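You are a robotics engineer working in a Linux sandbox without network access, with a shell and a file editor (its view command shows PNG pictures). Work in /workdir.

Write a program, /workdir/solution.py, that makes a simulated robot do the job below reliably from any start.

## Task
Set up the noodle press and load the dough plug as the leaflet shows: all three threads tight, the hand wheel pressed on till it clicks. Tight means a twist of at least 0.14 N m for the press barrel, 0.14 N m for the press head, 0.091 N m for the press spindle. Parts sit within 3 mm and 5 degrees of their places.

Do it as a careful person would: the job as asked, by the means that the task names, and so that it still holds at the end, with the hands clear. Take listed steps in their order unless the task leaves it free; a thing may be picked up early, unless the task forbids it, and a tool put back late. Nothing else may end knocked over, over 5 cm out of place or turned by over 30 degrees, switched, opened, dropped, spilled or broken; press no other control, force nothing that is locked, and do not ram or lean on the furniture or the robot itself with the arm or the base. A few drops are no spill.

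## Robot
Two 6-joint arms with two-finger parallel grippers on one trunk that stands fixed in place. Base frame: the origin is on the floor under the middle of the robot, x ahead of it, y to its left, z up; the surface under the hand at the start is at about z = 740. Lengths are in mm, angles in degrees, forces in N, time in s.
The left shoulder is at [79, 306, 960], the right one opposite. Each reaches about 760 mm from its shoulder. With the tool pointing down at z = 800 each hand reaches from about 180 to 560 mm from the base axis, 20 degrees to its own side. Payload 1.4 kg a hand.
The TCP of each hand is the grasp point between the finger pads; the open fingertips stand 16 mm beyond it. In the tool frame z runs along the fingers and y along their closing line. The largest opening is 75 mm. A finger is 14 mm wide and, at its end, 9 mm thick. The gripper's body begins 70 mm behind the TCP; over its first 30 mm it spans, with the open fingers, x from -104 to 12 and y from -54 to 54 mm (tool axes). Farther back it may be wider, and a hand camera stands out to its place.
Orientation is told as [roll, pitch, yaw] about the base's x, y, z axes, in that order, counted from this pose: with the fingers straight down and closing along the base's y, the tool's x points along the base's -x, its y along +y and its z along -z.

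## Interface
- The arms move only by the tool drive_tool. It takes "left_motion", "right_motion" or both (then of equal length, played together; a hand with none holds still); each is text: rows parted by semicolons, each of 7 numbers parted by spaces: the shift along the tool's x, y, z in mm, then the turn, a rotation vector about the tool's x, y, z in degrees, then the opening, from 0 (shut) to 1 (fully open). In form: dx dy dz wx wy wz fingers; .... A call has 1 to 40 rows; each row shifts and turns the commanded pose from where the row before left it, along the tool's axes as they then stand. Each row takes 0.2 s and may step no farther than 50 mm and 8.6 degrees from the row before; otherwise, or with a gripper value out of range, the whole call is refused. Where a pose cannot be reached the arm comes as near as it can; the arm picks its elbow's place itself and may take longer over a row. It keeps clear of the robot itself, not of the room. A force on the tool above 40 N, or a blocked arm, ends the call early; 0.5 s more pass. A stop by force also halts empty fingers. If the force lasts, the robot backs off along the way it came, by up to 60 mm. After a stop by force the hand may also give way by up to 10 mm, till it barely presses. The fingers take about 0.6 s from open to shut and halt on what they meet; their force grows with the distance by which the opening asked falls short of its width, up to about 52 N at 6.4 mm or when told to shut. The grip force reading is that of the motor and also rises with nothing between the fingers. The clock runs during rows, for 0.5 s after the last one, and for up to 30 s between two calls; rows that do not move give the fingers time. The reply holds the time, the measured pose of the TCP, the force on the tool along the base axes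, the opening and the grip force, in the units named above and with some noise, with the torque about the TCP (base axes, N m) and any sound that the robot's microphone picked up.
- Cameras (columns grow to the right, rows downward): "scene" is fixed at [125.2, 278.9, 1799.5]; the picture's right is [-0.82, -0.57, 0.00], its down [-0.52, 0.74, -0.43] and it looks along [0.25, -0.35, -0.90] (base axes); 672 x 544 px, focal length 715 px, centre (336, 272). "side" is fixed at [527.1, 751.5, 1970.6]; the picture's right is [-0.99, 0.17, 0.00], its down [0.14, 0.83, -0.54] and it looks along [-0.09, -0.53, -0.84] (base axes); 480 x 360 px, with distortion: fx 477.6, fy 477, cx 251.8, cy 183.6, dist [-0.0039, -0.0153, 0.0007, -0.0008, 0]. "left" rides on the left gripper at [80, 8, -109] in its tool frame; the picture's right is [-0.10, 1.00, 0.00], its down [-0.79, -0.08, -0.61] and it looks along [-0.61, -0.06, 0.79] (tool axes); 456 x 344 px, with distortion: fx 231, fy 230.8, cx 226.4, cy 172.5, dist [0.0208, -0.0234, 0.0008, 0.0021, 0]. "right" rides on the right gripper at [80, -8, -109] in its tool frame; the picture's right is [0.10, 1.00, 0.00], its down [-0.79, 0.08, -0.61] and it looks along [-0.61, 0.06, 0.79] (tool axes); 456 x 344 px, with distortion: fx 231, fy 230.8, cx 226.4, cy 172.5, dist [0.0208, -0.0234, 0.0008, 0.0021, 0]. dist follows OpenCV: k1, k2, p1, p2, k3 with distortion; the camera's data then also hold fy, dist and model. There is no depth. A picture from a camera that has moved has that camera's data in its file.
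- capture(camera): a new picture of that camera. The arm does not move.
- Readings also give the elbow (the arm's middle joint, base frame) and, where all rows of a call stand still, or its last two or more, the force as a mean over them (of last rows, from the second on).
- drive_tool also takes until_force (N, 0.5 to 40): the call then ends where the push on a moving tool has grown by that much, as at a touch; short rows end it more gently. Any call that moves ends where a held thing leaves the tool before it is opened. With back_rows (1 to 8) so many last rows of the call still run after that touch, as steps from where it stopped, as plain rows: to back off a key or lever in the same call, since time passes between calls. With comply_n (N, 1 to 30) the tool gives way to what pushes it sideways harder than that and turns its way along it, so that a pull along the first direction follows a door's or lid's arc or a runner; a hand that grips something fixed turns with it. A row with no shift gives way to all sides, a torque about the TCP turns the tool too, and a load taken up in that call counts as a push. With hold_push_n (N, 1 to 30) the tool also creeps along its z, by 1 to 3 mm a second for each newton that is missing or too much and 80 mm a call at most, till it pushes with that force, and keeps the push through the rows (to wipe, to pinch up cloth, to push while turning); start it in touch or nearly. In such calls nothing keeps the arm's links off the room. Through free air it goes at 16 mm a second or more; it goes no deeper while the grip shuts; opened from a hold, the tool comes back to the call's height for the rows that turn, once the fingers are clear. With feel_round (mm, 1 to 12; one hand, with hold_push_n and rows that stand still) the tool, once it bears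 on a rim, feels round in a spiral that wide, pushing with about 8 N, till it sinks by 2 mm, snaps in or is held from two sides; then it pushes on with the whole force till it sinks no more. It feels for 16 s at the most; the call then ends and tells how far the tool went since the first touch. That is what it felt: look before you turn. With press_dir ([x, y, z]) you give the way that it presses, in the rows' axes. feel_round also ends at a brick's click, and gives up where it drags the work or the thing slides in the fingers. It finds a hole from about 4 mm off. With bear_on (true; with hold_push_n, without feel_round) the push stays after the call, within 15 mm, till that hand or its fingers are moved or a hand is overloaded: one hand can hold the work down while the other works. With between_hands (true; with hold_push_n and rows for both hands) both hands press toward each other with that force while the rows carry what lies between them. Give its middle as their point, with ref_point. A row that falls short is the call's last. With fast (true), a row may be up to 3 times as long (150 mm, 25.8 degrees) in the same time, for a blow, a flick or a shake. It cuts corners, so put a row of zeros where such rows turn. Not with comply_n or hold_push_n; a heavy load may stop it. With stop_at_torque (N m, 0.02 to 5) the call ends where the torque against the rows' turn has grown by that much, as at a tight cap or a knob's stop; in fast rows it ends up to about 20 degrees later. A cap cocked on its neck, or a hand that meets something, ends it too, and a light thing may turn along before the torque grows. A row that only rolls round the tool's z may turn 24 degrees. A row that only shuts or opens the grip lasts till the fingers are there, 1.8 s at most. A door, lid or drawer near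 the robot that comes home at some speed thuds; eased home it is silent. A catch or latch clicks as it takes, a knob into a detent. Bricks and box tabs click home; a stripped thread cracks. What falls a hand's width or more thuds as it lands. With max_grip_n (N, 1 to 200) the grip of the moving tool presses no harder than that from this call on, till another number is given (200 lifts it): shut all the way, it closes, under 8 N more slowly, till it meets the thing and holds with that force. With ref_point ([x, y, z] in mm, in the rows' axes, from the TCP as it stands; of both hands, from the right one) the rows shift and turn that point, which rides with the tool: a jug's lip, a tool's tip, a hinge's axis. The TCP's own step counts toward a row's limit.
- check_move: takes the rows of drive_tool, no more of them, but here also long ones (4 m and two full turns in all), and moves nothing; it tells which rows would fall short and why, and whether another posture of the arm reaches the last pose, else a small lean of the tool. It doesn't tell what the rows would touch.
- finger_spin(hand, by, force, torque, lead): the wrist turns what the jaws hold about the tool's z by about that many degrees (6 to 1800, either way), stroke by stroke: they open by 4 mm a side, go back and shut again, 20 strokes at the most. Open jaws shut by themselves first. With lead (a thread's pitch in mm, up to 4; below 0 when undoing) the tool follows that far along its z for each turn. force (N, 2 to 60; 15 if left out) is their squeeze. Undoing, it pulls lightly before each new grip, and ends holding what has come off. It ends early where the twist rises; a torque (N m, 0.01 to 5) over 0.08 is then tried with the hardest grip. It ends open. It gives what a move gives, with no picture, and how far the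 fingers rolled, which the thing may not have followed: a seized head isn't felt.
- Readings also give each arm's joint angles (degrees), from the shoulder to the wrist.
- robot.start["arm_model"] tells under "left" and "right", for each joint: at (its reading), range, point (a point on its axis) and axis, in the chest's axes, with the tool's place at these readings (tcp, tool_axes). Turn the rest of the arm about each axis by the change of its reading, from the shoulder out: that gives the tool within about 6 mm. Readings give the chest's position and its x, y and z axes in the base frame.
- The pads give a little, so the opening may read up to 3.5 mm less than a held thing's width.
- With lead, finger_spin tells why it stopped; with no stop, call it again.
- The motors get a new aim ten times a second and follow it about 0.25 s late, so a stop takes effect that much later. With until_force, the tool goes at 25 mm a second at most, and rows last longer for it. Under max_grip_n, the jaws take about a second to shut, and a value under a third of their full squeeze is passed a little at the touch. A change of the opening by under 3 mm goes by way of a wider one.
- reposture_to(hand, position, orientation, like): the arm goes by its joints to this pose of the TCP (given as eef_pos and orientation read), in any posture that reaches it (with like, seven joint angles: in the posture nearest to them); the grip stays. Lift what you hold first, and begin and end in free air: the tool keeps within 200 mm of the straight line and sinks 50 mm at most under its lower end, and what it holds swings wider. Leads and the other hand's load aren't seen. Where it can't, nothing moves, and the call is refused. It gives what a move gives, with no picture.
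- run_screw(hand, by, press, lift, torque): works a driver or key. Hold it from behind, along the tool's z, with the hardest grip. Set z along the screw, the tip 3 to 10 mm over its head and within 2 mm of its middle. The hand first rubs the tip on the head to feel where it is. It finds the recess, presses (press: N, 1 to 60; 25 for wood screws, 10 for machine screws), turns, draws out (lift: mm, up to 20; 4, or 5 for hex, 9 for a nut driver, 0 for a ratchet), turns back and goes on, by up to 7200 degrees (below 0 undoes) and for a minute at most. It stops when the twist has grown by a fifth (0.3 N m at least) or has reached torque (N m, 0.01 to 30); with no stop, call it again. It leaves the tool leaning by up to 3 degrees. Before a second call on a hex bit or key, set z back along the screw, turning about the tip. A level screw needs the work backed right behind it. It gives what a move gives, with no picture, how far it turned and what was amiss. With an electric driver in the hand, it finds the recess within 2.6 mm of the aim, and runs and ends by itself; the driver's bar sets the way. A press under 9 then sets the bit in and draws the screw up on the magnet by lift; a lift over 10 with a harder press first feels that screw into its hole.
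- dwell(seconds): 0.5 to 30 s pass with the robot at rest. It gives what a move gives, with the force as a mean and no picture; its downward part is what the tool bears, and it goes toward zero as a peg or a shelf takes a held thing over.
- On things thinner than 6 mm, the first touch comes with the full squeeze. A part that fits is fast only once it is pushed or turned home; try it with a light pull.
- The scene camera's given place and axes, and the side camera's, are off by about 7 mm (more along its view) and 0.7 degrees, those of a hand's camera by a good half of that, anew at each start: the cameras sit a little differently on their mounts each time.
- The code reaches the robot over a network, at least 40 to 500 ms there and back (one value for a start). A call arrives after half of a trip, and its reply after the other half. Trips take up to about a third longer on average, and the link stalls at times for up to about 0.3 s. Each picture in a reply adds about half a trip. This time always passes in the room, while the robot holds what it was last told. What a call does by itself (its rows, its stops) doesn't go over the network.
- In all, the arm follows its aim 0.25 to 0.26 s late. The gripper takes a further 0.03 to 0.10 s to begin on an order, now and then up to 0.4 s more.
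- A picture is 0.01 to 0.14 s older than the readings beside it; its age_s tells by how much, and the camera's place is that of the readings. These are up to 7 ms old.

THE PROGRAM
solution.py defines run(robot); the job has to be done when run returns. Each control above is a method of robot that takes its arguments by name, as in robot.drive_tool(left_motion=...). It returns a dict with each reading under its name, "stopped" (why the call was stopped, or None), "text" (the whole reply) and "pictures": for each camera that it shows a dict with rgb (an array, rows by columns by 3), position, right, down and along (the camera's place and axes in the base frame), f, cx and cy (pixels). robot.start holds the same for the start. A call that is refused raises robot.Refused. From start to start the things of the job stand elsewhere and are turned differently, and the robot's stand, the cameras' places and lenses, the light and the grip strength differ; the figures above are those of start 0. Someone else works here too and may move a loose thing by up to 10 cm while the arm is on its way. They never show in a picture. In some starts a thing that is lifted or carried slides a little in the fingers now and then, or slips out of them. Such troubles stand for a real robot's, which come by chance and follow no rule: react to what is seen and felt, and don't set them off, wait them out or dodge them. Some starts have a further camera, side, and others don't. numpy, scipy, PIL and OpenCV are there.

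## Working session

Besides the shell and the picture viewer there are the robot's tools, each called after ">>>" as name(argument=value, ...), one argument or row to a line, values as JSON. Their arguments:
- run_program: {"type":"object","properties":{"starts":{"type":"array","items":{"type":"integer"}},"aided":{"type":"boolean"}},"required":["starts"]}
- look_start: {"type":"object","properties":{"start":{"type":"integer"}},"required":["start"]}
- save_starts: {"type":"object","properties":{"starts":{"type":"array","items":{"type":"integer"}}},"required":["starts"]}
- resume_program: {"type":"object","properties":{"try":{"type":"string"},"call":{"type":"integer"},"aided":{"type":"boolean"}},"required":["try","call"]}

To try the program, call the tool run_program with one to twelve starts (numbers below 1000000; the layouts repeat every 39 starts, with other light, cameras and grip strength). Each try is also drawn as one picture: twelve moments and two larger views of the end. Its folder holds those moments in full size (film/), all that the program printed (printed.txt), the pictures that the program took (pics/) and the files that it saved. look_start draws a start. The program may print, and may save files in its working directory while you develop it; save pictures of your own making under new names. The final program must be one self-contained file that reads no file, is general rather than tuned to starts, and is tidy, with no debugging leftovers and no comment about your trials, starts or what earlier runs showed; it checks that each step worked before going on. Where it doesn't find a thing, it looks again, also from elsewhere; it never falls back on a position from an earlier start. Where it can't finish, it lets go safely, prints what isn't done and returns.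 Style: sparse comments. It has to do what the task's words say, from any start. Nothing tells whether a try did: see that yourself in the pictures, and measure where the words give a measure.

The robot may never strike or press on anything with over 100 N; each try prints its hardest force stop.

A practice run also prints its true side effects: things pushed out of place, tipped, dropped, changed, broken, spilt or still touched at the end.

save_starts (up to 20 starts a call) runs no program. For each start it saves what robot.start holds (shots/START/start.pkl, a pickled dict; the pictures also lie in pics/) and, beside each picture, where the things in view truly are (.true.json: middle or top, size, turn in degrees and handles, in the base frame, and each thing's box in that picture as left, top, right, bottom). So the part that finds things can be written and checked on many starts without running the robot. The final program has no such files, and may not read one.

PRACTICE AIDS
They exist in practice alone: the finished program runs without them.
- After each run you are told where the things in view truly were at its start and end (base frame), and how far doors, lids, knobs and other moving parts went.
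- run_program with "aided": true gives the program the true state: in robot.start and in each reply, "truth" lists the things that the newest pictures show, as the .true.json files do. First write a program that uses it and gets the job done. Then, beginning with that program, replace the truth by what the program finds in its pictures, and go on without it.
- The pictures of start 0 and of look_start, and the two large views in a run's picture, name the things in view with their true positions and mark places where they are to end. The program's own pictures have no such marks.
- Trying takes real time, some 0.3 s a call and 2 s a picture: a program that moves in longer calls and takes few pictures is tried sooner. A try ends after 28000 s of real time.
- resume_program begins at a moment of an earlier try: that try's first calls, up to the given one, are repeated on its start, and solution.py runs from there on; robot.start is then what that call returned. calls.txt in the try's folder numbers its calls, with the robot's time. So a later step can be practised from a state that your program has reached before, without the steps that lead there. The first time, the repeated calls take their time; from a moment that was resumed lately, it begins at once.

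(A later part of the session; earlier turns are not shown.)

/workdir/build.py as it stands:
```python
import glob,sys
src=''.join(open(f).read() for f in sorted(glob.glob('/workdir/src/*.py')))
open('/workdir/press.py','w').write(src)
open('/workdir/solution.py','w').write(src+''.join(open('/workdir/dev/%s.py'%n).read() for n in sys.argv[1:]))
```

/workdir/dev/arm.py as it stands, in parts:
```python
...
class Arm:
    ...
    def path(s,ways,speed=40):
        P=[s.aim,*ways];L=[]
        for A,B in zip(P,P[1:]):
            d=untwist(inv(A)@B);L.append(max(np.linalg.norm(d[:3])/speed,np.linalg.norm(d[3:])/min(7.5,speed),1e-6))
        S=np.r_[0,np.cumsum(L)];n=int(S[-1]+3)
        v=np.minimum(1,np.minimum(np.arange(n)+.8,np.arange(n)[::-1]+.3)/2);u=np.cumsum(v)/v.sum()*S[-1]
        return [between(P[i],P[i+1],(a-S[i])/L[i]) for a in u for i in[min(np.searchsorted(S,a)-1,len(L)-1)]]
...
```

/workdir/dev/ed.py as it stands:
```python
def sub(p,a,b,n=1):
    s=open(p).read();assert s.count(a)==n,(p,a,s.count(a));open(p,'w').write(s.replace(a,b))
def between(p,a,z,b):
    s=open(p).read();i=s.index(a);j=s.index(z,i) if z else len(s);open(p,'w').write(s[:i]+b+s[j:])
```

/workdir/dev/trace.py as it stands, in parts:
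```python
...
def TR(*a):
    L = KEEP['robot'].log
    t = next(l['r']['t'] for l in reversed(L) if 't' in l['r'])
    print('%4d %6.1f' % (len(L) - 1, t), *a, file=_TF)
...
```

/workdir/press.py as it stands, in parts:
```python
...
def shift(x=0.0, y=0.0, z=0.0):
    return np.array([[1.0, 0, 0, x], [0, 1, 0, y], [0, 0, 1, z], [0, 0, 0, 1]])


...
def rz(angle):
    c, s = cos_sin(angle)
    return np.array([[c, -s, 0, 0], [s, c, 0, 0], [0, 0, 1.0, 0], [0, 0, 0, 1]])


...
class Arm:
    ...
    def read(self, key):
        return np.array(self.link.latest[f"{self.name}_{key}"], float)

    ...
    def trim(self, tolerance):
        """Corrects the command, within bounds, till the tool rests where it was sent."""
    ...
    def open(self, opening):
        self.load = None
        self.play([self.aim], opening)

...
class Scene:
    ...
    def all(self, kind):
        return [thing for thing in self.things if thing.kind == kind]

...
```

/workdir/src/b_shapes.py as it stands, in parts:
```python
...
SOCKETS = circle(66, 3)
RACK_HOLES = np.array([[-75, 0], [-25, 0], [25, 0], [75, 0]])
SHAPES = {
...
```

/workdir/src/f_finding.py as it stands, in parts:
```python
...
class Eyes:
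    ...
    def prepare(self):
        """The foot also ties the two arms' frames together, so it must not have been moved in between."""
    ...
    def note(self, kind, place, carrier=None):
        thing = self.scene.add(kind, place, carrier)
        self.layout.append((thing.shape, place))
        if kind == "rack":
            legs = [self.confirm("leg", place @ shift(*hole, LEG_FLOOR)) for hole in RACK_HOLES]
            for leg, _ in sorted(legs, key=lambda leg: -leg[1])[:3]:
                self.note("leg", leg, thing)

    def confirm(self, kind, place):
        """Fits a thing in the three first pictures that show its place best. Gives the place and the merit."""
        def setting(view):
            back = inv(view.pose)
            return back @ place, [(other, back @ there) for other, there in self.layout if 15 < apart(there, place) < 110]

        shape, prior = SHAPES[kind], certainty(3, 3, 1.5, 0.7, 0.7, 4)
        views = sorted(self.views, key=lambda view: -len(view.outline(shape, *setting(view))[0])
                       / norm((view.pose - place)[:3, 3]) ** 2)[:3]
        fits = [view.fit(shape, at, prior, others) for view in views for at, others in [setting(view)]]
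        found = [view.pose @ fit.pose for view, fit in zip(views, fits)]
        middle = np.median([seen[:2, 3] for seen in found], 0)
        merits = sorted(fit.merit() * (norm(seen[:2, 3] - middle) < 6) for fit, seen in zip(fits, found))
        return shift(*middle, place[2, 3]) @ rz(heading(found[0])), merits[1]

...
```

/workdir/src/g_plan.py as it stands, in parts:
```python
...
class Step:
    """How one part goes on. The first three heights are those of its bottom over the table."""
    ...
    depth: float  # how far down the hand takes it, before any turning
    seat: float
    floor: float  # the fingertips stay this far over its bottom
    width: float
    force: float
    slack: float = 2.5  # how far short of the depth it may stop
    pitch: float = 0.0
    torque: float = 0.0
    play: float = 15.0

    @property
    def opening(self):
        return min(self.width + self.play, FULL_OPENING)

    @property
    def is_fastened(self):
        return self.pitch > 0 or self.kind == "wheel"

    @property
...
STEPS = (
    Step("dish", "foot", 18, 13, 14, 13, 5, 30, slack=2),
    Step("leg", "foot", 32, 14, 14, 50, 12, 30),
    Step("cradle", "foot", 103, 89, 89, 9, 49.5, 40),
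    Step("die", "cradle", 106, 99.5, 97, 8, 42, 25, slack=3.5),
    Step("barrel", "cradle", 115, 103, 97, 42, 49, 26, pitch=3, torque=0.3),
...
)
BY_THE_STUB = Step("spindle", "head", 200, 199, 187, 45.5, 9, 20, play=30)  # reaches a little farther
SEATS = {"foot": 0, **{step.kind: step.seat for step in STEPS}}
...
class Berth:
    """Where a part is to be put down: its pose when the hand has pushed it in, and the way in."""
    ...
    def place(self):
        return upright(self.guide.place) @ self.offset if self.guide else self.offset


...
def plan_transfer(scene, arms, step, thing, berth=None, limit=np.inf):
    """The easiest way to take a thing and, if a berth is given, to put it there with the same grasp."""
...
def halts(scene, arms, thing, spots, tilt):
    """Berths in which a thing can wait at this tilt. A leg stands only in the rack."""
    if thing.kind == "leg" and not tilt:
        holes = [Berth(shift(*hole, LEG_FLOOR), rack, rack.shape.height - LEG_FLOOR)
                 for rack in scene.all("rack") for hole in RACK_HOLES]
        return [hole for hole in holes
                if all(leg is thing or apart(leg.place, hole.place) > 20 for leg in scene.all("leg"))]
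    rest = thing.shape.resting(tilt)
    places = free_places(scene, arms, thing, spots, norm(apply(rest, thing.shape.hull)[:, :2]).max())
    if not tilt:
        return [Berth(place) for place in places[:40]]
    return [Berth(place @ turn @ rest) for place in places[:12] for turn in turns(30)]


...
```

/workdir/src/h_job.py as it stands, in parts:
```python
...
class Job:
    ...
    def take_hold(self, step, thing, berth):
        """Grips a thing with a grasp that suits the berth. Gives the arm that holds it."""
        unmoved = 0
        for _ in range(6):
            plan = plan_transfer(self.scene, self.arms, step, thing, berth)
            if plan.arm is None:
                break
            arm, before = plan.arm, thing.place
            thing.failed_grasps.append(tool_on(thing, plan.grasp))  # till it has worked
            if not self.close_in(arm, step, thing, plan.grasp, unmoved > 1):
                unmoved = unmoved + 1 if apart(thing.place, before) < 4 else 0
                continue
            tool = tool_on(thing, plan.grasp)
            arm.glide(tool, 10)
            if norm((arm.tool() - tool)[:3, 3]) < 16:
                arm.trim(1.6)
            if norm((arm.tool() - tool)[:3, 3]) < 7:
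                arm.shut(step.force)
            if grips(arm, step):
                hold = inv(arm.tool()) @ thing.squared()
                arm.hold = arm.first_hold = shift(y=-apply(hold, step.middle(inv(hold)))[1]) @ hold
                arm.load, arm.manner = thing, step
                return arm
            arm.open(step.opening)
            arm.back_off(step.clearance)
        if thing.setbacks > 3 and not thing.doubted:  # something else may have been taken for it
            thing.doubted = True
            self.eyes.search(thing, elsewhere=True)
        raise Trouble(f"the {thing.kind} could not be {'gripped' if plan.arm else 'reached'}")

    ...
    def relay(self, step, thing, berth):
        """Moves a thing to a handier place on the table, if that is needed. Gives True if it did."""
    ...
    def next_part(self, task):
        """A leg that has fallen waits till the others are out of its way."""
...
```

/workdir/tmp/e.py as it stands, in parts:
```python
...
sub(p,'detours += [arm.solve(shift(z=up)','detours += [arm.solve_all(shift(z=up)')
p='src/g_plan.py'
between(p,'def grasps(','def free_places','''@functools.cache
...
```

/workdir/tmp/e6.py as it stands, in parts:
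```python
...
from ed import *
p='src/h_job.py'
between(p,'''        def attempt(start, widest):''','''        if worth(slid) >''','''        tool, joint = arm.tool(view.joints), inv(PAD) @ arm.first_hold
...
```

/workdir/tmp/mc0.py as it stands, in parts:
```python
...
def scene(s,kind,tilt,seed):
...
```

```bash
cd /workdir; cp -r src tmp/src_040; python - <<'E'
import sys;sys.path.insert(0,'dev')
from ed import *
sub('src/b_shapes.py','RACK_HOLES = np.array([[-75, 0], [-25, 0], [25, 0], [75, 0]])','RACK_HOLES = np.array([[-75, 0], [-25, 0], [25, 0], [75, 0]])  # the last one is too narrow for a leg')
between('src/f_finding.py','            for leg, _ in sorted(legs, key','    def confirm','''            if legs[-1][1] > legs[0][1]:
                thing.place, legs = place @ rz(180), legs[::-1]
            for leg, _ in legs[:3]:
                self.note("leg", leg, thing)

''')
sub('src/g_plan.py','for rack in scene.all("rack") for hole in RACK_HOLES]','for rack in scene.all("rack") for hole in RACK_HOLES[:3]]')
sub('src/g_plan.py','Step("leg", "foot", 32, 14, 14, 50, 12, 30),','Step("leg", "foot", 32, 14, 14, 50, 12, 30, slack=6),')
sub('src/g_plan.py','187, 45.5, 9, 20, play=30)','187, 47.5, 9, 20, play=30, leeway=0.9)')
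sub('src/g_plan.py','    play: float = 15.0\n','    play: float = 15.0\n    leeway: float = 1.6  # how far off its aim the hand may be when it shuts\n')
sub('src/h_job.py','arm.trim(1.6)','arm.trim(step.leeway)')
E
cat > dev/far.py <<'E'

# ---- practice harness: only fetches the spindle (not part of the final program) ----
def _assemble(j):
    j.eyes.prepare()
    step = STEPS[8]
    thing = j.next_part((step, 0))
    TR('far', thing.place[:3, 3])
    berth = Berth(shift(z=199), j.scene.all('foot')[0], 1, 0, True)
    for _ in range(3):
        try:
            TR('relayed', j.relay(step, thing, berth), plan_transfer(j.scene, j.arms, step, thing, berth).cost)
            break
        except Trouble as t:
            if thing.fallen: break
Job.assemble = _assemble
E
cat dev/wraps.py | head -80; python build.py hook trace wraps far
```

```text
def _prep(r, e):
    KEEP['cal'] = {a.name: (a.finger_mount, a.errors, a.frame, a.table_colour) for a in e.arms}
    KEEP['things'] = [(t.kind, t.place) for t in e.scene.things]; KEEP['leaflet'] = e.scene.leaflet; KEEP['spots'] = e.bare_spots
    return 'cpu%.0f leaflet %s platform %.0f\n' % (time.process_time(), _pl(e.scene.leaflet), e.scene.platform_front) + '\n'.join('      %s %s %s' % (t.kind, _pl(t.place), _tru(t)) for t in e.scene.things)
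def _snap(j):
    KEEP.setdefault('scenes', []).append((len(KEEP['robot'].log) - 1, [(t.kind, t.place, t.carrier and j.scene.things.index(t.carrier)) for t in j.scene.things]))
_wrap(Eyes, 'prepare', None, _prep)
_wrap(Arm, 'calibrate', None, lambda r, a, S, p: '%s n%d %s %s' % (a.name, len(S), _f(r[1], 0), _f(a.errors)))
_wrap(Eyes, 'track', None, lambda r, e, v, t, *a: '%s %s %s %s %s' % (t.kind, r, _ms(), _pl(t.place), _tru(t)))
_wrap(Eyes, 'search', lambda e, t, **k: '!! %s cpu%.0f' % (t.kind, time.process_time()), lambda r, e, t, **k: '!! %s %s %s cpu%.0f' % (r, _pl(t.place), _tru(t), time.process_time()))
_wrap(Eyes, 'suspects', None, lambda *a: KEEP['fits'].__delitem__(slice(-len(_M), None)) if _M and len(_M) < len(KEEP['fits']) and 0 else None)
_wrap(Eyes, 'examine', None, lambda r, e, t, *a: '%s %.2f %s cpu%.0f' % (_ms(), r[0], None if r[1] is None else _pl(r[1]), time.process_time()))
_wrap(Eyes, 'look_for', lambda e, a, t: '!! ' + t.kind)
_wrap(Job, 'fit_part', lambda j, s, t, *a: (_snap(j), '======== ' + s.kind + ' cpu%.0f' % time.process_time())[1])
_wrap(Job, 'transfer'); _wrap(Job, 'withdraw', lambda j: 'END %d left' % len(j.to_do()))
_wrap(Job, 'recover', lambda j, s, t, k: '!! %s %s' % (t.kind, _tru(t)))
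_wrap(Job, 'put', lambda j, a, s, b: '%s %s' % ('berth' if b.guide and b.guide.kind != 'rack' else '!! halt ' + type(s).__name__ + ' w%.0f' % s.width, _pl(b.place)))
_wrap(Job, 'take_hold', None, lambda a, j, s, t, b: '%s tilt%.0f q%s left%s' % (a.name, lean(a.tool() @ ry(180)), _f(a.joints(), 0), _f(untwist(inv(a.tool()) @ a.tool(a.aim)))))
_wrap(Job, 'close_in', None, lambda r, *a: None if r else '!! False')
_old_il = Job.inspect_load
def _il(j, v, s):
    _M.clear(); h0 = v.arm.hold; f0 = v.arm.first_hold; k0 = len(KEEP.get('fits', [])); r = _old_il(j, v, s); t = v.arm.load; del KEEP['fits'][k0 + 1:]
    TR('  load', _ms(), '' if r else '!! poor', '' if f0 is v.arm.first_hold else '!! slid', 'd', _f(untwist(inv(h0) @ v.arm.hold)), _pl(t.place), _tru(t)); return r
Job.inspect_load = _il
_wrap(Job, 'line_up', None, lambda r, j, a, *k: '%s tilt%.0f q%s bias%s' % (r, lean(a.tool() @ ry(180)), _f(a.joints(), 0), _f(a.bias)))
_wrap(Job, 'sink', None, lambda r, j, a, tool, e, *k: '%s off%s %s %s' % (r or '!! False', _f((a.tool() - tool)[:3, 3]), _arm(a), _tru(a.load, a.tool() @ a.hold)))
_wrap(Job, 'snap', None, lambda r, j, a, *k: '%s %s' % (r or '!! False', _tru(a.load)))
_wrap(Arm, 'feel_round', None, lambda r, a, tool, rad, f: None if rad == 1 and f < 5 else 'r%.1f f%.1f %s %s %s' % (rad, f, _arm(a), _tru(a.load, a.tool() @ a.hold), a.link.heard))
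_wrap(Thread, 'tighten', None, lambda r, t: '%s %.0f %s' % (r or '!! False', t.thing.screwed_in, _tru(t.thing)))
def _chk(r, j, a, s, t, k):
    v = _V[-1]; f = _M[-1]; n = len(_M); _M.clear()
    return '%s q%.2f/%d %s %s' % ('!! %d fits' % n if n > 1 else '', f.quality, f.count, _f(untwist(inv(t.place) @ v.pose @ f.pose)), _tru(t))
_wrap(Job, 'check', lambda *a: _M.clear() or '', _chk)
_wrap(Arm, 'shut', None, lambda r, a, f: _arm(a))
_old_play = Arm.play
def _play(a, rows, opening=None, **k):
    r = _old_play(a, rows, opening, **k)
    if r or 'stop_at_torque' in k or len(rows) <= 3 and a.load and a.load.kind in ('barrel', 'head', 'spindle') and abs(a.read('torque')[2]) > .12:
        TR('    play', len(rows), ('!! ' if r and 'torque' not in r else '') + (r or '').split(';')[0][-50:], _arm(a), 'q5 %.0f' % a.joints()[5], 'lag%s' % _f(a.aim - a.joints()), _tru(a.load, a.tool() @ a.hold) if a.load else '')
    return r
Arm.play = _play
```

>>> run_program(
  starts=[64,25,103,142,31,70],
  aided=true,
)

```text
start 64: the program ran to its end; ended at 925 s after 341 calls; force stops 0; side effects: none; picture: runs/041_start64/film.png
truly, at the start (base frame, mm): press foot middle [394.0, -226.0, 756.0], turned 78.0 degrees; noodle dish middle [389.0, -25.0, 754.0], turned 163.0 degrees; press leg middle [549.0, 143.0, 790.0], turned -85.0 degrees; press leg middle [553.0, 93.0, 790.0], turned -85.0 degrees; press leg middle [557.0, 43.0, 790.0], turned -85.0 degrees; press cradle middle [391.0, 167.0, 748.0], turned 78.0 degrees; noodle die middle [336.0, -433.0, 749.0], turned -153.0 degrees; dough plug middle [417.0, -612.0, 760.0], turned 137.0 degrees; piston middle [553.0, -405.0, 755.0], turned -171.0 degrees; press barrel middle [466.0,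 -395.0, 778.0], turned 142.0 degrees; press head middle [580.0, -488.0, 757.0], turned 67.0 degrees; press spindle middle [752.0, 139.0, 767.0], turned -99.0 degrees; hand wheel middle [550.0, -263.0, 753.0], turned -157.0 degrees; chilli paste pot middle [344.0, 405.0, 753.0], turned -90.0 degrees; pot cap middle [434.0, 405.0, 745.0], turned -90.0 degrees; steamed leaf parcel middle [339.0, 533.0, 753.0], turned -93.0 degrees
truly, at the end (base frame, mm): press foot middle [394.0, -226.0, 756.0], turned 78.0 degrees; noodle dish middle [389.0, -25.0, 754.0], turned 163.0 degrees; press leg middle [549.0, 143.0, 790.0], turned -85.0 degrees; press leg middle [553.0, 93.0, 790.0], turned -85.0 degrees; press leg middle [557.0, 43.0, 790.0], turned -85.0 degrees; press cradle middle [391.0, 167.0, 748.0], turned 78.0 degrees; noodle die middle [336.0, -433.0, 749.0], turned -153.0 degrees; dough plug middle [417.0, -612.0, 760.0], turned 137.0 degrees; piston middle [553.0, -405.0, 755.0], turned -171.0 degrees; press barrel middle [466.0, -395.0, 778.0], turned 142.0 degrees; press head middle [580.0, -488.0, 757.0], turned 67.0 degrees; press spindle middle [480.0, -9.0, 767.0], turned -119.0 degrees; hand wheel middle [550.0, -263.0, 753.0], turned -157.0 degrees; chilli paste pot middle [344.0, 405.0, 753.0], turned -90.0 degrees; dough saucer middle [364.0, -530.0, 747.0], turned -90.0 degrees; pot cap middle [434.0, 405.0, 745.0], turned -90.0 degrees
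cpu 284 calls 342

start 25: the program ran to its end; ended at 348 s after 170 calls; force stops 0; side effects: none; picture: runs/041_start25/film.png
truly, at the start (base frame, mm): press foot middle [394.0, -226.0, 756.0], turned 78.0 degrees; noodle dish middle [389.0, -25.0, 754.0], turned 163.0 degrees; press leg middle [549.0, 143.0, 790.0], turned -85.0 degrees; press leg middle [553.0, 93.0, 790.0], turned -85.0 degrees; press leg middle [557.0, 43.0, 790.0], turned -85.0 degrees; press cradle middle [391.0, 167.0, 748.0], turned 78.0 degrees; noodle die middle [336.0, -433.0, 749.0], turned -153.0 degrees; dough plug middle [417.0, -612.0, 760.0], turned 137.0 degrees; piston middle [553.0, -405.0, 755.0], turned -171.0 degrees; press barrel middle [466.0, -395.0, 778.0], turned 142.0 degrees; press head middle [580.0, -488.0, 757.0], turned 67.0 degrees; press spindle middle [752.0, 139.0, 767.0], turned -99.0 degrees; hand wheel middle [550.0, -263.0, 753.0], turned -157.0 degrees; chilli paste pot middle [344.0, 405.0, 753.0], turned -90.0 degrees; pot cap middle [434.0, 405.0, 745.0], turned -90.0 degrees; steamed leaf parcel middle [339.0, 533.0, 753.0], turned -93.0 degrees
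truly, at the end (base frame, mm): press foot middle [394.0, -226.0, 756.0], turned 78.0 degrees; noodle dish middle [389.0, -25.0, 754.0], turned 163.0 degrees; press leg middle [549.0, 143.0, 790.0], turned -85.0 degrees; press leg middle [553.0, 93.0, 790.0], turned -85.0 degrees; press leg middle [557.0, 43.0, 790.0], turned -85.0 degrees; press cradle middle [391.0, 167.0, 748.0], turned 78.0 degrees; noodle die middle [336.0, -433.0, 749.0], turned -153.0 degrees; dough plug middle [417.0, -612.0, 760.0], turned 137.0 degrees; piston middle [553.0, -405.0, 755.0], turned -171.0 degrees; press barrel middle [466.0, -395.0, 778.0], turned 142.0 degrees; press head middle [580.0, -488.0, 757.0], turned 67.0 degrees; press spindle middle [480.0, -11.0, 767.0], turned -119.0 degrees; hand wheel middle [550.0, -263.0, 753.0], turned -157.0 degrees; chilli paste pot middle [344.0, 405.0, 753.0], turned -90.0 degrees; steamed leaf parcel middle [339.0, 533.0, 753.0], turned -93.0 degrees; pot cap middle [434.0, 405.0, 745.0], turned -90.0 degrees
cpu 70 calls 171

start 103: the program ran to its end; ended at 209 s after 103 calls; force stops 0; side effects: none; picture: runs/041_start103/film.png
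truly, at the start (base frame, mm): press foot middle [394.0, -226.0, 756.0], turned 78.0 degrees; noodle dish middle [389.0, -25.0, 754.0], turned 163.0 degrees; press leg middle [549.0, 143.0, 790.0], turned -85.0 degrees; press leg middle [553.0, 93.0, 790.0], turned -85.0 degrees; press leg middle [557.0, 43.0, 790.0], turned -85.0 degrees; press cradle middle [391.0, 167.0, 748.0], turned 78.0 degrees; noodle die middle [336.0, -433.0, 749.0], turned -153.0 degrees; dough plug middle [417.0, -612.0, 760.0], turned 137.0 degrees; piston middle [553.0, -405.0, 755.0], turned -171.0 degrees; press barrel middle [466.0, -395.0, 778.0], turned 142.0 degrees; press head middle [580.0, -488.0, 757.0], turned 67.0 degrees; press spindle middle [752.0, 139.0, 767.0], turned -99.0 degrees; hand wheel middle [550.0, -263.0, 753.0], turned -157.0 degrees; chilli paste pot middle [344.0, 405.0, 753.0], turned -90.0 degrees; pot cap middle [434.0, 405.0, 745.0], turned -90.0 degrees; steamed leaf parcel middle [339.0, 533.0, 753.0], turned -93.0 degrees
truly, at the end (base frame, mm): press foot middle [394.0, -226.0, 756.0], turned 78.0 degrees; noodle dish middle [389.0, -25.0, 754.0], turned 163.0 degrees; press leg middle [549.0, 143.0, 790.0], turned -85.0 degrees; press leg middle [553.0, 93.0, 790.0], turned -85.0 degrees; press leg middle [557.0, 43.0, 790.0], turned -85.0 degrees; press cradle middle [391.0, 167.0, 748.0], turned 78.0 degrees; noodle die middle [336.0, -433.0, 749.0], turned -153.0 degrees; dough plug middle [417.0, -612.0, 760.0], turned 137.0 degrees; piston middle [553.0, -405.0, 755.0], turned -171.0 degrees; press barrel middle [466.0, -395.0, 778.0], turned 142.0 degrees; press head middle [580.0, -488.0, 757.0], turned 67.0 degrees; press spindle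 middle [480.0, -11.0, 767.0], turned -119.0 degrees; hand wheel middle [550.0, -263.0, 753.0], turned -157.0 degrees; chilli paste pot middle [344.0, 405.0, 753.0], turned -90.0 degrees; steamed leaf parcel middle [339.0, 533.0, 753.0], turned -93.0 degrees; pot cap middle [434.0, 405.0, 745.0], turned -90.0 degrees
cpu 53 calls 104

start 142: the program ran to its end; ended at 284 s after 127 calls; force stops 0; side effects: none; picture: runs/041_start142/film.png
truly, at the start (base frame, mm): press foot middle [394.0, -226.0, 756.0], turned 78.0 degrees; noodle dish middle [389.0, -25.0, 754.0], turned 163.0 degrees; press leg middle [549.0, 143.0, 790.0], turned -85.0 degrees; press leg middle [553.0, 93.0, 790.0], turned -85.0 degrees; press leg middle [557.0, 43.0, 790.0], turned -85.0 degrees; press cradle middle [391.0, 167.0, 748.0], turned 78.0 degrees; noodle die middle [336.0, -433.0, 749.0], turned -153.0 degrees; dough plug middle [417.0, -612.0, 760.0], turned 137.0 degrees; piston middle [553.0, -405.0, 755.0], turned -171.0 degrees; press barrel middle [466.0, -395.0, 778.0], turned 142.0 degrees; press head middle [580.0, -488.0, 757.0], turned 67.0 degrees; press spindle middle [752.0, 139.0, 767.0], turned -99.0 degrees; hand wheel middle [550.0, -263.0, 753.0], turned -157.0 degrees; chilli paste pot middle [344.0, 405.0, 753.0], turned -90.0 degrees; pot cap middle [434.0, 405.0, 745.0], turned -90.0 degrees; steamed leaf parcel middle [339.0, 533.0, 753.0], turned -93.0 degrees
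truly, at the end (base frame, mm): press foot middle [394.0, -226.0, 756.0], turned 78.0 degrees; noodle dish middle [389.0, -25.0, 754.0], turned 163.0 degrees; press leg middle [549.0, 143.0, 790.0], turned -85.0 degrees; press leg middle [553.0, 93.0, 790.0], turned -85.0 degrees; press leg middle [557.0, 43.0, 790.0], turned -85.0 degrees; press cradle middle [391.0, 167.0, 748.0], turned 78.0 degrees; noodle die middle [336.0, -433.0, 749.0], turned -153.0 degrees; dough plug middle [417.0, -612.0, 760.0], turned 137.0 degrees; piston middle [553.0, -405.0, 755.0], turned -171.0 degrees; press barrel middle [466.0, -395.0, 778.0], turned 142.0 degrees; press head middle [580.0, -488.0, 757.0], turned 67.0 degrees; press spindle middle [479.0, -10.0, 767.0], turned -117.0 degrees; hand wheel middle [550.0, -263.0, 753.0], turned -157.0 degrees; chilli paste pot middle [344.0, 405.0, 753.0], turned -90.0 degrees; steamed leaf parcel middle [339.0, 533.0, 753.0], turned -93.0 degrees; dough saucer middle [364.0, -530.0, 747.0], turned -90.0 degrees
cpu 55 calls 128

start 31: the program ran to its end; ended at 271 s after 123 calls; force stops 0; side effects: none; picture: runs/041_start31/film.png
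truly, at the start (base frame, mm): press foot middle [403.0, -166.0, 756.0], turned -94.0 degrees; noodle dish middle [357.0, 0.0, 754.0], turned 67.0 degrees; press leg middle [563.0, 121.0, 790.0], turned -103.0 degrees; press leg middle [552.0, 72.0, 790.0], turned -103.0 degrees; press leg middle [541.0, 23.0, 790.0], turned -103.0 degrees; press cradle middle [400.0, 172.0, 748.0], turned 91.0 degrees; noodle die middle [540.0, -325.0, 749.0], turned -169.0 degrees; dough plug middle [519.0, -609.0, 760.0], turned -58.0 degrees; piston middle [549.0, -243.0, 755.0], turned -119.0 degrees; press barrel middle [497.0, -512.0, 778.0], turned -51.0 degrees; press head middle [431.0, -400.0, 757.0], turned 51.0 degrees; press spindle middle [734.0, 124.0, 767.0], turned 84.0 degrees; hand wheel middle [600.0, -432.0, 753.0], turned 171.0 degrees; dough saucer middle [364.0, -530.0, 747.0], turned -90.0 degrees; pin rack middle [546.0, 48.0, 753.0], turned -103.0 degrees
truly, at the end (base frame, mm): press foot middle [403.0, -166.0, 756.0], turned -94.0 degrees; noodle dish middle [357.0, 0.0, 754.0], turned 67.0 degrees; press leg middle [563.0, 121.0, 790.0], turned -103.0 degrees; press leg middle [552.0, 72.0, 790.0], turned -103.0 degrees; press leg middle [541.0, 23.0, 790.0], turned -103.0 degrees; press cradle middle [400.0, 172.0, 748.0], turned 91.0 degrees; noodle die middle [540.0, -325.0, 749.0], turned -169.0 degrees; dough plug middle [519.0, -609.0, 760.0], turned -58.0 degrees; piston middle [549.0, -243.0, 755.0], turned -119.0 degrees; press barrel middle [497.0, -512.0, 778.0], turned -51.0 degrees; press head middle [431.0, -400.0, 757.0], turned 51.0 degrees; press spindle middle [734.0, 124.0, 767.0], turned 84.0 degrees; hand wheel middle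 [600.0, -432.0, 753.0], turned 171.0 degrees; chilli paste pot middle [344.0, 405.0, 753.0], turned -90.0 degrees; steamed leaf parcel middle [339.0, 533.0, 753.0], turned -93.0 degrees; dough saucer middle [364.0, -530.0, 747.0], turned -90.0 degrees
cpu 57 calls 124

start 70: the program ran to its end; ended at 266 s after 121 calls; force stops 0; side effects: none; picture: runs/041_start70/film.png
truly, at the start (base frame, mm): press foot middle [403.0, -166.0, 756.0], turned -94.0 degrees; noodle dish middle [357.0, 0.0, 754.0], turned 67.0 degrees; press leg middle [563.0, 121.0, 790.0], turned -103.0 degrees; press leg middle [552.0, 72.0, 790.0], turned -103.0 degrees; press leg middle [541.0, 23.0, 790.0], turned -103.0 degrees; press cradle middle [400.0, 172.0, 748.0], turned 91.0 degrees; noodle die middle [540.0, -325.0, 749.0], turned -169.0 degrees; dough plug middle [518.0, -610.0, 760.0], turned -58.0 degrees; piston middle [549.0, -243.0, 755.0], turned -119.0 degrees; press barrel middle [497.0, -512.0, 778.0], turned -51.0 degrees; press head middle [431.0, -400.0, 757.0], turned 51.0 degrees; press spindle middle [734.0, 124.0, 767.0], turned 84.0 degrees; hand wheel middle [600.0, -432.0, 753.0], turned 171.0 degrees; chilli paste pot middle [344.0, 405.0, 753.0], turned -90.0 degrees; pot cap middle [434.0, 405.0, 745.0], turned -90.0 degrees; steamed leaf parcel middle [339.0, 533.0, 753.0], turned -93.0 degrees
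truly, at the end (base frame, mm): press foot middle [403.0, -166.0, 756.0], turned -94.0 degrees; noodle dish middle [357.0, 0.0, 754.0], turned 67.0 degrees; press leg middle [563.0, 121.0, 790.0], turned -103.0 degrees; press leg middle [552.0, 72.0, 790.0], turned -103.0 degrees; press leg middle [541.0, 23.0, 790.0], turned -103.0 degrees; press cradle middle [400.0, 172.0, 748.0], turned 91.0 degrees; noodle die middle [540.0, -325.0, 749.0], turned -169.0 degrees; dough plug middle [518.0, -610.0, 760.0], turned -58.0 degrees; piston middle [549.0, -243.0, 755.0], turned -119.0 degrees; press barrel middle [497.0, -512.0, 778.0], turned -51.0 degrees; press head middle [431.0, -400.0, 757.0], turned 51.0 degrees; press spindle middle [734.0, 124.0, 767.0], turned 84.0 degrees; hand wheel middle [600.0, -432.0, 753.0], turned 171.0 degrees; chilli paste pot middle [344.0, 405.0, 753.0], turned -90.0 degrees; dough saucer middle [364.0, -530.0, 747.0], turned -90.0 degrees; pot cap middle [434.0, 405.0, 745.0], turned -90.0 degrees
cpu 57 calls 122
```

```bash
cd /workdir; for s in 31 70; do tail -8 runs/041_start$s/trace.txt | cut -c1-200; done; for s in 64 25 103 142; do echo == $s; grep -E 'far|take_hold|relayed|!!|load|sink' runs/041_start$s/trace.txt | cut -c1-180 | tail -12; done; ls runs | grep -E 'start(31|70)$'
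```

```text
      saucer [361.5 -531.5 740.0] y-0 l0.0 
      barrel [494.3 -514.3 740.0] y0 l0.0 true[497 -512 740] t0 err[-2.7 -2.3 0.0]
      wheel [599.1 -435.7 740.0] y49 l0.0 true[600 -432 740] t0 err[-0.9 -3.7 0.0]
      plug [516.7 -612.7 740.0] y0 l0.0 true[519 -609 740] t0 err[-2.3 -3.7 0.0]
      spindle [737.0 122.6 740.0] y-0 l0.0 true[734 124 740] t0 err[3.0 -1.4 0.0]
 122  260.4 far [737.04 122.64 740.  ]
 122  260.4 relayed False 11.225740954762795
 122  260.4 withdraw END 12 left
      saucer [361.0 -531.8 740.0] y-0 l0.0 
      barrel [493.2 -513.7 740.0] y-0 l0.0 true[497 -512 740] t0 err[-3.8 -1.7 0.0]
      wheel [597.5 -435.2 740.0] y50 l0.0 true[600 -432 740] t0 err[-2.5 -3.2 0.0]
      plug [514.8 -612.1 740.0] y-0 l0.0 true[518 -610 740] t0 err[-3.2 -2.1 0.0]
      spindle [735.5 122.2 740.0] y-0 l0.0 true[734 124 740] t0 err[1.5 -1.8 0.0]
 120  255.4 far [735.47 122.16 740.  ]
 120  255.4 relayed False 11.22566999651508
 120  255.4 withdraw END 12 left
== 64
 158  293.6 search !! spindle cpu65
 309  845.5   search !! True [750.0 144.4 739.8] y0 l2.2 true[752 139 740] t0 err[-2.0 5.4 -0.2] cpu273
 309  845.5 far [750.03 144.45 739.79]
 324  887.1   take_hold left tilt66 q[13 81 37 -0 88 -3] left[-0.1 0.4 -0.4 0.2 -0.0 0.1]
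 326  889.5   load q0.78/101 best0.79 of 81   d [-0.9 0.3 -0.4 0.1 0.1 -0.0] [743.8 143.9 758.7] y-0 l1.9 true[746 140 760] t2 err[-2.2 3.9 -1.3]
 326  889.5 put !! halt Step w9 [476.3 -9.2 740.0] y0 l0.0
 328  897.3   load q0.85/100 best0.85 of 81   d [-0.0 -0.1 0.1 -0.1 -0.2 0.0] [473.5 -2.9 771.7] y-20 l1.2 true[479 -5 771] t2 err[-5.5 2.1 0.7]
 333  906.6   load q0.83/100 best0.83 of 81   d [0.1 -0.1 -0.0 0.0 0.2 0.0] [476.1 -9.5 748.1] y-20 l0.4 true[480 -12 749] t1 err[-3.9 2.5 -0.9]
 337  916.3   sink True off[-0.3 0.9 -0.6] F[-1 1 2] Mz0.00 w8.9 z799.8 true[479 -10 740] t2 err[-3.1 1.9 -0.6]
 340  920.2 relayed True 2.8123824080964317
== 25
 130  273.9 look_for !! spindle
 132  277.0   close_in !! False
 134  280.0 look_for !! spindle
 136  283.0   close_in !! False
 141  290.4   close_in !! False
 154  310.5   take_hold left tilt66 q[12 78 43 -3 88 -3] left[-2.8 0.4 -0.4 0.0 -0.4 -0.0]
 156  312.9   load q0.71/99 best0.74 of 141  !! slid d [2.4 -1.3 -0.1 -1.0 -0.1 0.2] [741.3 145.5 760.3] y0 l1.9 true[746 141 759] t2 err[-4.7 4.5 1.3]
 156  312.9 put !! halt Step w9 [475.5 -9.6 740.0] y0 l0.0
 158  321.6   load q0.76/99 best0.76 of 81   d [-0.0 0.0 0.3 -0.3 -0.6 0.0] [471.3 -4.0 772.0] y-20 l1.1 true[478 -7 771] t2 err[-6.7 3.0 1.0]
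 163  331.2   load q0.74/98 best0.76 of 81   d [-0.1 0.0 -0.1 -0.1 0.3 0.1] [475.0 -8.4 749.4] y-20 l0.4 true[482 -12 749] t1 err[-7.0 3.6 0.4]
 166  338.7   sink True off[-1.3 0.9 -0.8] F[-1 1 2] Mz-0.05 w9.3 z797.0 true[480 -12 740] t2 err[-5.9 3.5 -0.9]
 169  342.9 relayed True 2.8081884847352265
== 103
  70  113.1 far [746.25 146.81 740.  ]
  82  164.9   take_hold left tilt66 q[12 79 43 -4 88 -4] left[-2.5 0.8 -0.5 0.1 0.1 -0.1]
  84  167.3   load q0.86/99 best0.86 of 81   d [0.7 -0.7 0.5 -0.7 -0.1 0.1] [740.7 146.7 759.2] y0 l2.0 true[746 140 761] t2 err[-5.3 6.7 -1.8]
  84  167.3 put !! halt Step w9 [476.3 -8.8 740.0] y0 l0.0
  86  175.1   load q0.86/99 best0.86 of 81   d [0.3 0.1 0.1 0.1 -0.5 -0.1] [470.9 -4.4 767.2] y-20 l1.3 true[476 -8 767] t2 err[-5.1 3.6 0.2]
  93  187.9   load q0.84/99 best0.86 of 81   d [-0.3 0.1 -0.0 -0.1 0.1 0.0] [475.8 -8.7 749.9] y-20 l0.3 true[480 -13 751] t0 err[-4.2 4.3 -1.1]
  99  200.1   sink True off[-1.0 1.9 -0.9] F[-1 1 2] Mz0.01 w8.9 z796.6 true[480 -11 740] t1 err[-4.9 4.3 -1.0]
 102  204.5 relayed True 2.80870872741544
== 142
  78  175.8 far [746.98 144.22 740.  ]
 109  240.3   take_hold left tilt66 q[12 81 38 -1 88 -3] left[-2.8 -0.3 -0.4 0.1 -0.4 0.1]
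 111  242.9   load q0.84/97 best0.84 of 81   d [-1.8 -0.1 -0.3 -0.3 0.7 0.1] [743.1 146.2 759.2] y0 l2.5 true[746 141 761] t2 err[-2.9 5.2 -1.8]
 111  242.9 put !! halt Step w9 [477.1 -10.1 740.0] y0 l0.0
 113  252.1   load q0.86/97 best0.87 of 81   d [0.1 -0.0 0.1 -0.1 -0.1 0.0] [473.9 -6.0 767.1] y-20 l1.8 true[478 -7 767] t2 err[-4.1 1.0 0.1]
 119  264.0   load q0.87/97 best0.87 of 81   d [-0.0 0.1 -0.0 0.1 0.0 -0.0] [476.2 -9.9 749.7] y-20 l0.3 true[479 -11 750] t0 err[-2.8 1.1 -0.3]
 123  274.1   sink True off[-1.0 1.2 -0.6] F[-1 1 3] Mz0.04 w8.8 z797.3 true[479 -10 740] t0 err[-3.0 1.5 -0.6]
 126  278.6 relayed True 2.8035668651383636
021_start31
023_start70
037_start31
041_start31
041_start70
```

```bash
cd /workdir; cat src/a_geometry.py src/c_vision.py
```

```text
"""Sets up the noodle press and loads the dough plug, guided by the two hand cameras.

Poses are 4x4 matrices in the base frame. Lengths are in mm, angles in degrees.
"""
import functools
import itertools
import math
from dataclasses import astuple, dataclass, replace

import cv2
import numpy as np
from scipy.ndimage import gaussian_filter, maximum_filter
from scipy.signal import fftconvolve
from scipy.sparse.csgraph import dijkstra

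TABLE = 740.0


class Trouble(Exception):
    """A step did not work out."""


# Geometry

def shift(x=0.0, y=0.0, z=0.0):
    return np.array([[1.0, 0, 0, x], [0, 1, 0, y], [0, 0, 1, z], [0, 0, 0, 1]])


def cos_sin(angle):
    return math.cos(math.radians(angle)), math.sin(math.radians(angle))


def rx(angle):
    c, s = cos_sin(angle)
    return np.array([[1.0, 0, 0, 0], [0, c, -s, 0], [0, s, c, 0], [0, 0, 0, 1]])


def ry(angle):
    c, s = cos_sin(angle)
    return np.array([[c, 0, s, 0], [0, 1.0, 0, 0], [-s, 0, c, 0], [0, 0, 0, 1]])


def rz(angle):
    c, s = cos_sin(angle)
    return np.array([[c, -s, 0, 0], [s, c, 0, 0], [0, 0, 1.0, 0], [0, 0, 0, 1]])


def pose(axes, origin):
    result = shift(*origin)
    result[:3, :3] = axes
    return result


def inv(a):
    return pose(a[:3, :3].T, -a[:3, :3].T @ a[:3, 3])


def apply(a, points):
    return np.asarray(points) @ a[:3, :3].T + a[:3, 3]


def twist(step):
    """The pose given by a shift and a rotation vector."""
    return pose(cv2.Rodrigues(np.radians(np.asarray(step[3:], float)))[0], step[:3])


def untwist(a):
    return np.concatenate([a[:3, 3], np.degrees(cv2.Rodrigues(a[:3, :3])[0].ravel())])


def blend(a, b, share):
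    return a @ twist(share * untwist(inv(a) @ b))


def norm(v):
    return np.linalg.norm(v, axis=-1)


def unit(v):
    return v / (norm(v)[..., None] + 1e-12)


def angle_of(x, y):
    return math.degrees(math.atan2(y, x))


def heading(a):
    return angle_of(a[0, 0], a[1, 0])


def lean(a):
    return angle_of(a[2, 2], norm(a[:2, 2]))


def upright(a):
    return shift(*a[:3, 3]) @ rz(heading(a))


def on_table(a):
    return shift(*a[:2, 3], TABLE) @ rz(heading(a))


def apart(a, b):
    return norm(a[:2, 3] - b[:2, 3])


def circle(radius, count, phase=0.0):
    angles = np.radians(phase + np.arange(count) * 360 / count)
    return np.c_[radius * np.cos(angles), radius * np.sin(angles)]


def hand(yaw, tilt=0.0, roll=0.0):
    """Fingers down, then tilted so that they point a little toward yaw."""
    return rz(yaw) @ ry(-tilt) @ rx(roll) @ ry(180)


# Vision

FINGER_CORNERS = np.array([
    [[-43.8, 2.1, -30.1], [-8.75, 0.2, 10.45], [4.55, 0.8, 16.35], [7.4, 2.6, 12.8], [8.15, 7.05, -15.05],
     [7.6, 22.95, -51.55], [3.95, 25.65, -69.25]],
    [[-53.8, 1.85, -42.25], [-6.9, -0.85, 11.9], [4.7, 0.05, 16.0], [7.8, 1.35, 12.2], [8.05, 5.95, -14.6],
     [8.25, 23.2, -56.2], [6.65, 24.55, -64.75]]])
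PALM_CORNERS = np.array([[9, -57, -67], [9, 57, -67]])


class Fingers:
    """The outline of the fingers in their hand's picture, in the tool frame."""

    def __init__(self, side, width):
        self.corners = (FINGER_CORNERS + [0, width / 2, 0]) * [[[1, side, 1]], [[1, -side, 1]]]
        self.rows = np.array([[*point, *unit(b - a)] for finger in self.corners
                              for a, b, count in zip(finger, finger[1:], (22, 7, 2, 10, 30, 12))
                              for point in a + (b - a) * np.linspace(0.1, 0.9, count)[:, None]])

    def edges(self, _eye):
        return self.rows[:, :3], self.rows[:, 3:]

    def hides(self, points, _eye):
        return np.zeros(len(points), bool)


@dataclass
class Fit:
    """A shape's pose in the camera frame, how sure it is, and how much of the outline was met."""
    pose: np.ndarray
    information: np.ndarray
    quality: float = 0.0
    count: int = 0

    def merit(self):
        return self.quality * min(1, self.count / 30)

    def weight(self, *spreads):
        """Its information, given that the camera's own pose is no surer than this."""
        return self.information @ np.linalg.inv(np.eye(6) + np.diag(spreads) ** 2 @ self.information)


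def camera_pose(picture):
    u, _, vt = np.linalg.svd(np.c_[picture["right"], picture["down"], picture["along"]])
    return pose(u @ vt, picture["position"])


def certainty(*spreads):
    return np.diag(1 / np.array(spreads, float) ** 2)


def hinged(information, joint):
    """Information about a pose, from that about a frame in which it stands at joint."""
    axes = joint[:3, :3]
    carried = np.block([[axes, np.radians(np.cross(joint[:3, 3], axes.T).T)], [0 * axes, axes]])
    return carried.T @ information @ carried


def edge_map(image):
    """The edges of an image as complex numbers of twice their angle, at most 1 strong."""
    slope = (cv2.Sobel(image, -1, 1, 0) + 1j * cv2.Sobel(image, -1, 0, 1)) / 8
    edge = (slope * slope).sum(2)
    return edge / (abs(edge) + 3 * np.sqrt(abs(edge)) + 6)


class View:
    """One picture of a hand camera."""

    def __init__(self, arm, picture):
        self.arm, self.rgb = arm, picture["rgb"]
        self.joints = inverse(arm.side, camera_pose(picture) @ inv(arm.given_mount))
        self.fingers = Fingers(arm.side, arm.width())
        self.focal = np.array([picture["f"], picture.get("fy", picture["f"])])
        self.centre = np.array([picture["cx"], picture["cy"]])
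        self.distortion = np.array(picture.get("dist", np.zeros(5)), float)
        self.size = np.array(self.rgb.shape[1::-1])
        self.image = cv2.GaussianBlur(np.sqrt(self.rgb.astype(np.float32) + 8) * 20, (0, 0), 0.6)
        self.mask_fingers()

    @property
    def pose(self):
        return self.arm.tool(self.joints) @ self.arm.mount

    def mask_fingers(self):
        mask = np.zeros(self.rgb.shape[:2], np.uint8)
        for corners in (*self.fingers.corners, PALM_CORNERS):
            top = self.project(apply(inv(self.arm.mount), corners))
            outline = np.vstack([top, [[top[-1, 0], len(mask)], [top[0, 0], len(mask)]]])
            cv2.fillPoly(mask, [np.round(outline).astype(np.int32)], 1)
        self.mask = cv2.dilate(mask, np.ones((5, 5), np.uint8))

    def project(self, points):
        p = points[..., :2] / np.maximum(points[..., 2:], 1)
        r = np.minimum((p * p).sum(-1, keepdims=True), 2.5)
        k1, k2, p1, p2, k3 = self.distortion[:5]
        p = p * (1 + r * (k1 + r * (k2 + r * k3))) + 2 * p[..., :1] * p[..., 1:] * [p1, p2] + (r + 2 * p * p) * [p2, p1]
        return p * self.focal + self.centre

    def outline(self, shape, at, others=()):
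        """The visible edge points of a shape at a pose in the camera frame, their pixels and normals."""
        eye = inv(at)[:3, 3]
        points, tangents = shape.edges(eye)
        seen = apply(at, points)
        pixels = self.project(seen)
        shown = ((pixels > 3) & (pixels < self.size - 4)).all(1) & (seen[:, 2] > 20)
        if shape is not self.fingers:
            u, v = np.round(pixels[shown]).astype(int).T
            shown[shown] = (self.mask[v, u] == 0) | (apply(self.arm.mount, seen[shown])[:, 0] > 11)
        shown[shown] = ~shape.hides(points[shown], eye)
        for other, place in others:
            back = inv(place)
            shown[shown] = ~other.hides(apply(back, seen[shown]), back[:3, 3], 1.5)
        along = self.project(seen[shown] + 0.1 * tangents[shown] @ at[:3, :3].T) - pixels[shown]
        return points[shown], pixels[shown], unit(along)[:, ::-1] * [1, -1]

    def crossings(self, pixels, normals, reach):
        """Offsets and strengths of the picture's edges along the normals."""
        steps = np.arange(-reach - 1, reach + 1.1, 0.5)
        line, along = pixels[:, None] + steps[:, None] * normals[:, None], normals[:, None, ::-1] * [1, -1]
        colours = sum(cv2.remap(self.image, np.float32(line + k * along), None, cv2.INTER_CUBIC,
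                                borderMode=cv2.BORDER_REPLICATE) for k in (-1.2, 0, 1.2)) / 3
        change = norm(colours[:, 2:] - colours[:, :-2])
        before, here, after = change[:, :-2], change[:, 1:-1], change[:, 2:]
        peak = (here > before) & (here >= after)
        offsets = steps[2:-2] + 0.25 * peak * (before - after) / np.where(peak, before - 2 * here + after, -1)
        return offsets, peak * here ** 2 / (here ** 2 + 25) * np.sqrt(here / (here + 20))

    def fit(self, shape, expected, prior, others=(), start=None, widest=3):
        """Moves a shape's outline onto the edges of the picture, from so many pixels away."""
        at = expected if start is None else start
        for width in (width for width in (7, 5, 4, 3, 2, 1.3, 0.9, 0.7) if width <= widest):
            points, pixels, normals = self.outline(shape, at, others)
            if len(points) < 8:
                return Fit(expected, np.zeros((6, 6)))
            offsets, strengths = self.crossings(pixels, normals, int(2.5 * width + 1.5))
            seen = apply(at, points)
            slopes = np.stack([((self.project(seen + 0.1 * axis) - pixels) * normals).sum(1) * 10
                               for axis in at[:3, :3].T], 1)
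            jacobian = np.c_[slopes, np.radians(np.cross(points, slopes))]
            pull, step = prior @ untwist(inv(expected) @ at), np.zeros(6)
            for _ in range(5):
                likely = strengths * np.exp(-0.5 * ((offsets - (jacobian @ step)[:, None]) / width) ** 2)
                total = likely.sum(1) + 1e-12
                met = total / (total + 0.08)
                weighted = jacobian.T * met / max(width, 1) ** 2
                information = weighted @ jacobian
                step = np.linalg.solve(information + prior, weighted @ ((likely * offsets).sum(1) / total) - pull)
            at = at @ twist(step)
        return Fit(at, information, met.mean(), len(points))

    def scan(self, shape, tilt, spots):
        """Tries a shape at rest on each spot, turned every way. Gives the likeliest poses."""
        back, rest, found = inv(self.pose), shape.resting(tilt), []
        edges = gaussian_filter(edge_map(self.image) * (1 - self.mask), 1.0)
        busy = maximum_filter(abs(edges), 15) > 0.2

        def sample(image, seen):
            u, v = np.moveaxis(np.clip(self.project(seen) + 0.5, 0, self.size - 1).astype(int), -1, 0)
            return image[v, u]

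        middles = apply(back, spots + apply(rest, [0, 0, shape.height / 2]))
        spots = spots[sample(busy, middles) & (abs(self.project(middles) - self.size / 2) < self.size / 2).all(1)]
        tiles = np.unique(spots // [48, 48, 1], axis=0, return_inverse=True)[1].ravel()
        for tile in (spots[tiles == index] for index in set(tiles)):
            for yaw in np.arange(0, 360 if tilt % 180 else shape.period or 1, 10):
                at = back @ shift(*tile.mean(0)) @ rz(yaw) @ rest
                points, _, normals = self.outline(shape, at)
                if len(points) > 20:
                    some = np.linspace(0, len(points) - 1, 60).astype(int)
                    seen = apply(at, points[some]) + ((tile - tile.mean(0)) @ back[:3, :3].T)[:, None]
                    scores = (sample(edges, seen) @ (normals[some] @ [1, -1j]) ** 2).real
                    found.append((scores.max(), shift(*tile[scores.argmax()]) @ rz(yaw) @ rest))
        best = []
        for _, place in sorted(found, key=lambda option: -option[0])[:60]:
            if all(norm(untwist(inv(other) @ place)) > 25 for other in best):
                best.append(place)
        return best[:6]


class Chart:
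    """A top view of part of the table, merged from pictures at any height above it."""
    CELL = 2.5

    def __init__(self, views, low, high):
        self.views, self.layers = views, {}
        self.grid = np.stack(np.meshgrid(*[np.arange(a, b, self.CELL) for a, b in zip(low, high)]), -1)

    def layer(self, height):
        """Edges, colours and how well each cell was seen."""
        if height not in self.layers:
            edges, colours, total = 0, 0, 1e-6
            for view in self.views:
                back = inv(view.pose)
                seen = self.grid @ back[:3, :2].T + apply(back, [0, 0, TABLE + height])
                pixels = np.float32(view.project(seen))
                image = cv2.remap(view.image, pixels, None, cv2.INTER_LINEAR, borderMode=cv2.BORDER_REPLICATE)
                shown = cv2.erode(cv2.remap(1 - view.mask, pixels, None, cv2.INTER_NEAREST), np.ones((3, 3)))
                weight = np.float32(shown * (seen[..., 2] > 20) * (300 / norm(seen)) ** 4)
                edges = edges + weight * edge_map(image)
                colours = colours + weight[..., None] * 2 * np.log(image / view.arm.table_colour)
                total = total + weight
            self.layers[height] = edges / total, colours / total[..., None], total
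        return self.layers[height]

    def gather(self, values, points, weights):
        """For each cell, the weighted sum of the values at these offsets from it."""
        cells = np.round(np.asarray(points) / self.CELL).astype(int)
        half = abs(cells).max()
        kernel = np.zeros((2 * half + 1, 2 * half + 1), np.result_type(weights, np.float32))
        np.add.at(kernel, (half - cells[:, 1], half - cells[:, 0]), weights)
        return fftconvolve(values, kernel, "same").real

    def peaks(self, score, count, spacing):
        found, score = [], score.copy()
        for _ in range(count):
            cell = np.unravel_index(score.argmax(), score.shape)
            found.append(cell)
            score[norm(self.grid - self.grid[cell]) < spacing] = -np.inf
        return found
```

```bash
cd /workdir; python build.py >/dev/null; awk 'length>120 {print FILENAME": "FNR": "length}' src/*.py; python - <<'E'
import ast,re
s=open('press.py').read();t=ast.parse(s)
names=[n.name for n in ast.walk(t) if isinstance(n,(ast.FunctionDef,ast.ClassDef))]
for n in t.body:
    if isinstance(n,ast.Assign):
        names+=[x.id for x in ast.walk(n.targets[0]) if isinstance(x,ast.Name)]
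    if isinstance(n,(ast.Import,ast.ImportFrom)): names+=[a.asname or a.name for a in n.names]
print([n for n in names if len(re.findall(r'\b'+n+r'\b',s))<2])
attrs=set(n.attr for n in ast.walk(t) if isinstance(n,ast.Attribute) and isinstance(n.ctx,ast.Store))
loads=set(n.attr for n in ast.walk(t) if isinstance(n,ast.Attribute) and isinstance(n.ctx,ast.Load))
print(attrs-loads)
for f in ast.walk(t):
    if isinstance(f,ast.FunctionDef):
        st={n.id for n in ast.walk(f) if isinstance(n,ast.Name) and isinstance(n.ctx,ast.Store)}|{a.arg for a in f.args.args}
        ld={n.id for n in ast.walk(f) if isinstance(n,ast.Name) and isinstance(n.ctx,ast.Load)}
        u=st-ld-{'_','self'}
        if u: print(f.name,u)
E
```

```text
src/f_finding.py: 135: 121
src/f_finding.py: 201: 122
src/f_finding.py: 366: 123
src/g_plan.py: 199: 121
src/g_plan.py: 210: 123
src/h_job.py: 28: 121
['run']
set()
edges {'_eye'}
hides {'_eye'}
hides {'_near'}
grasps {'thing'}
```

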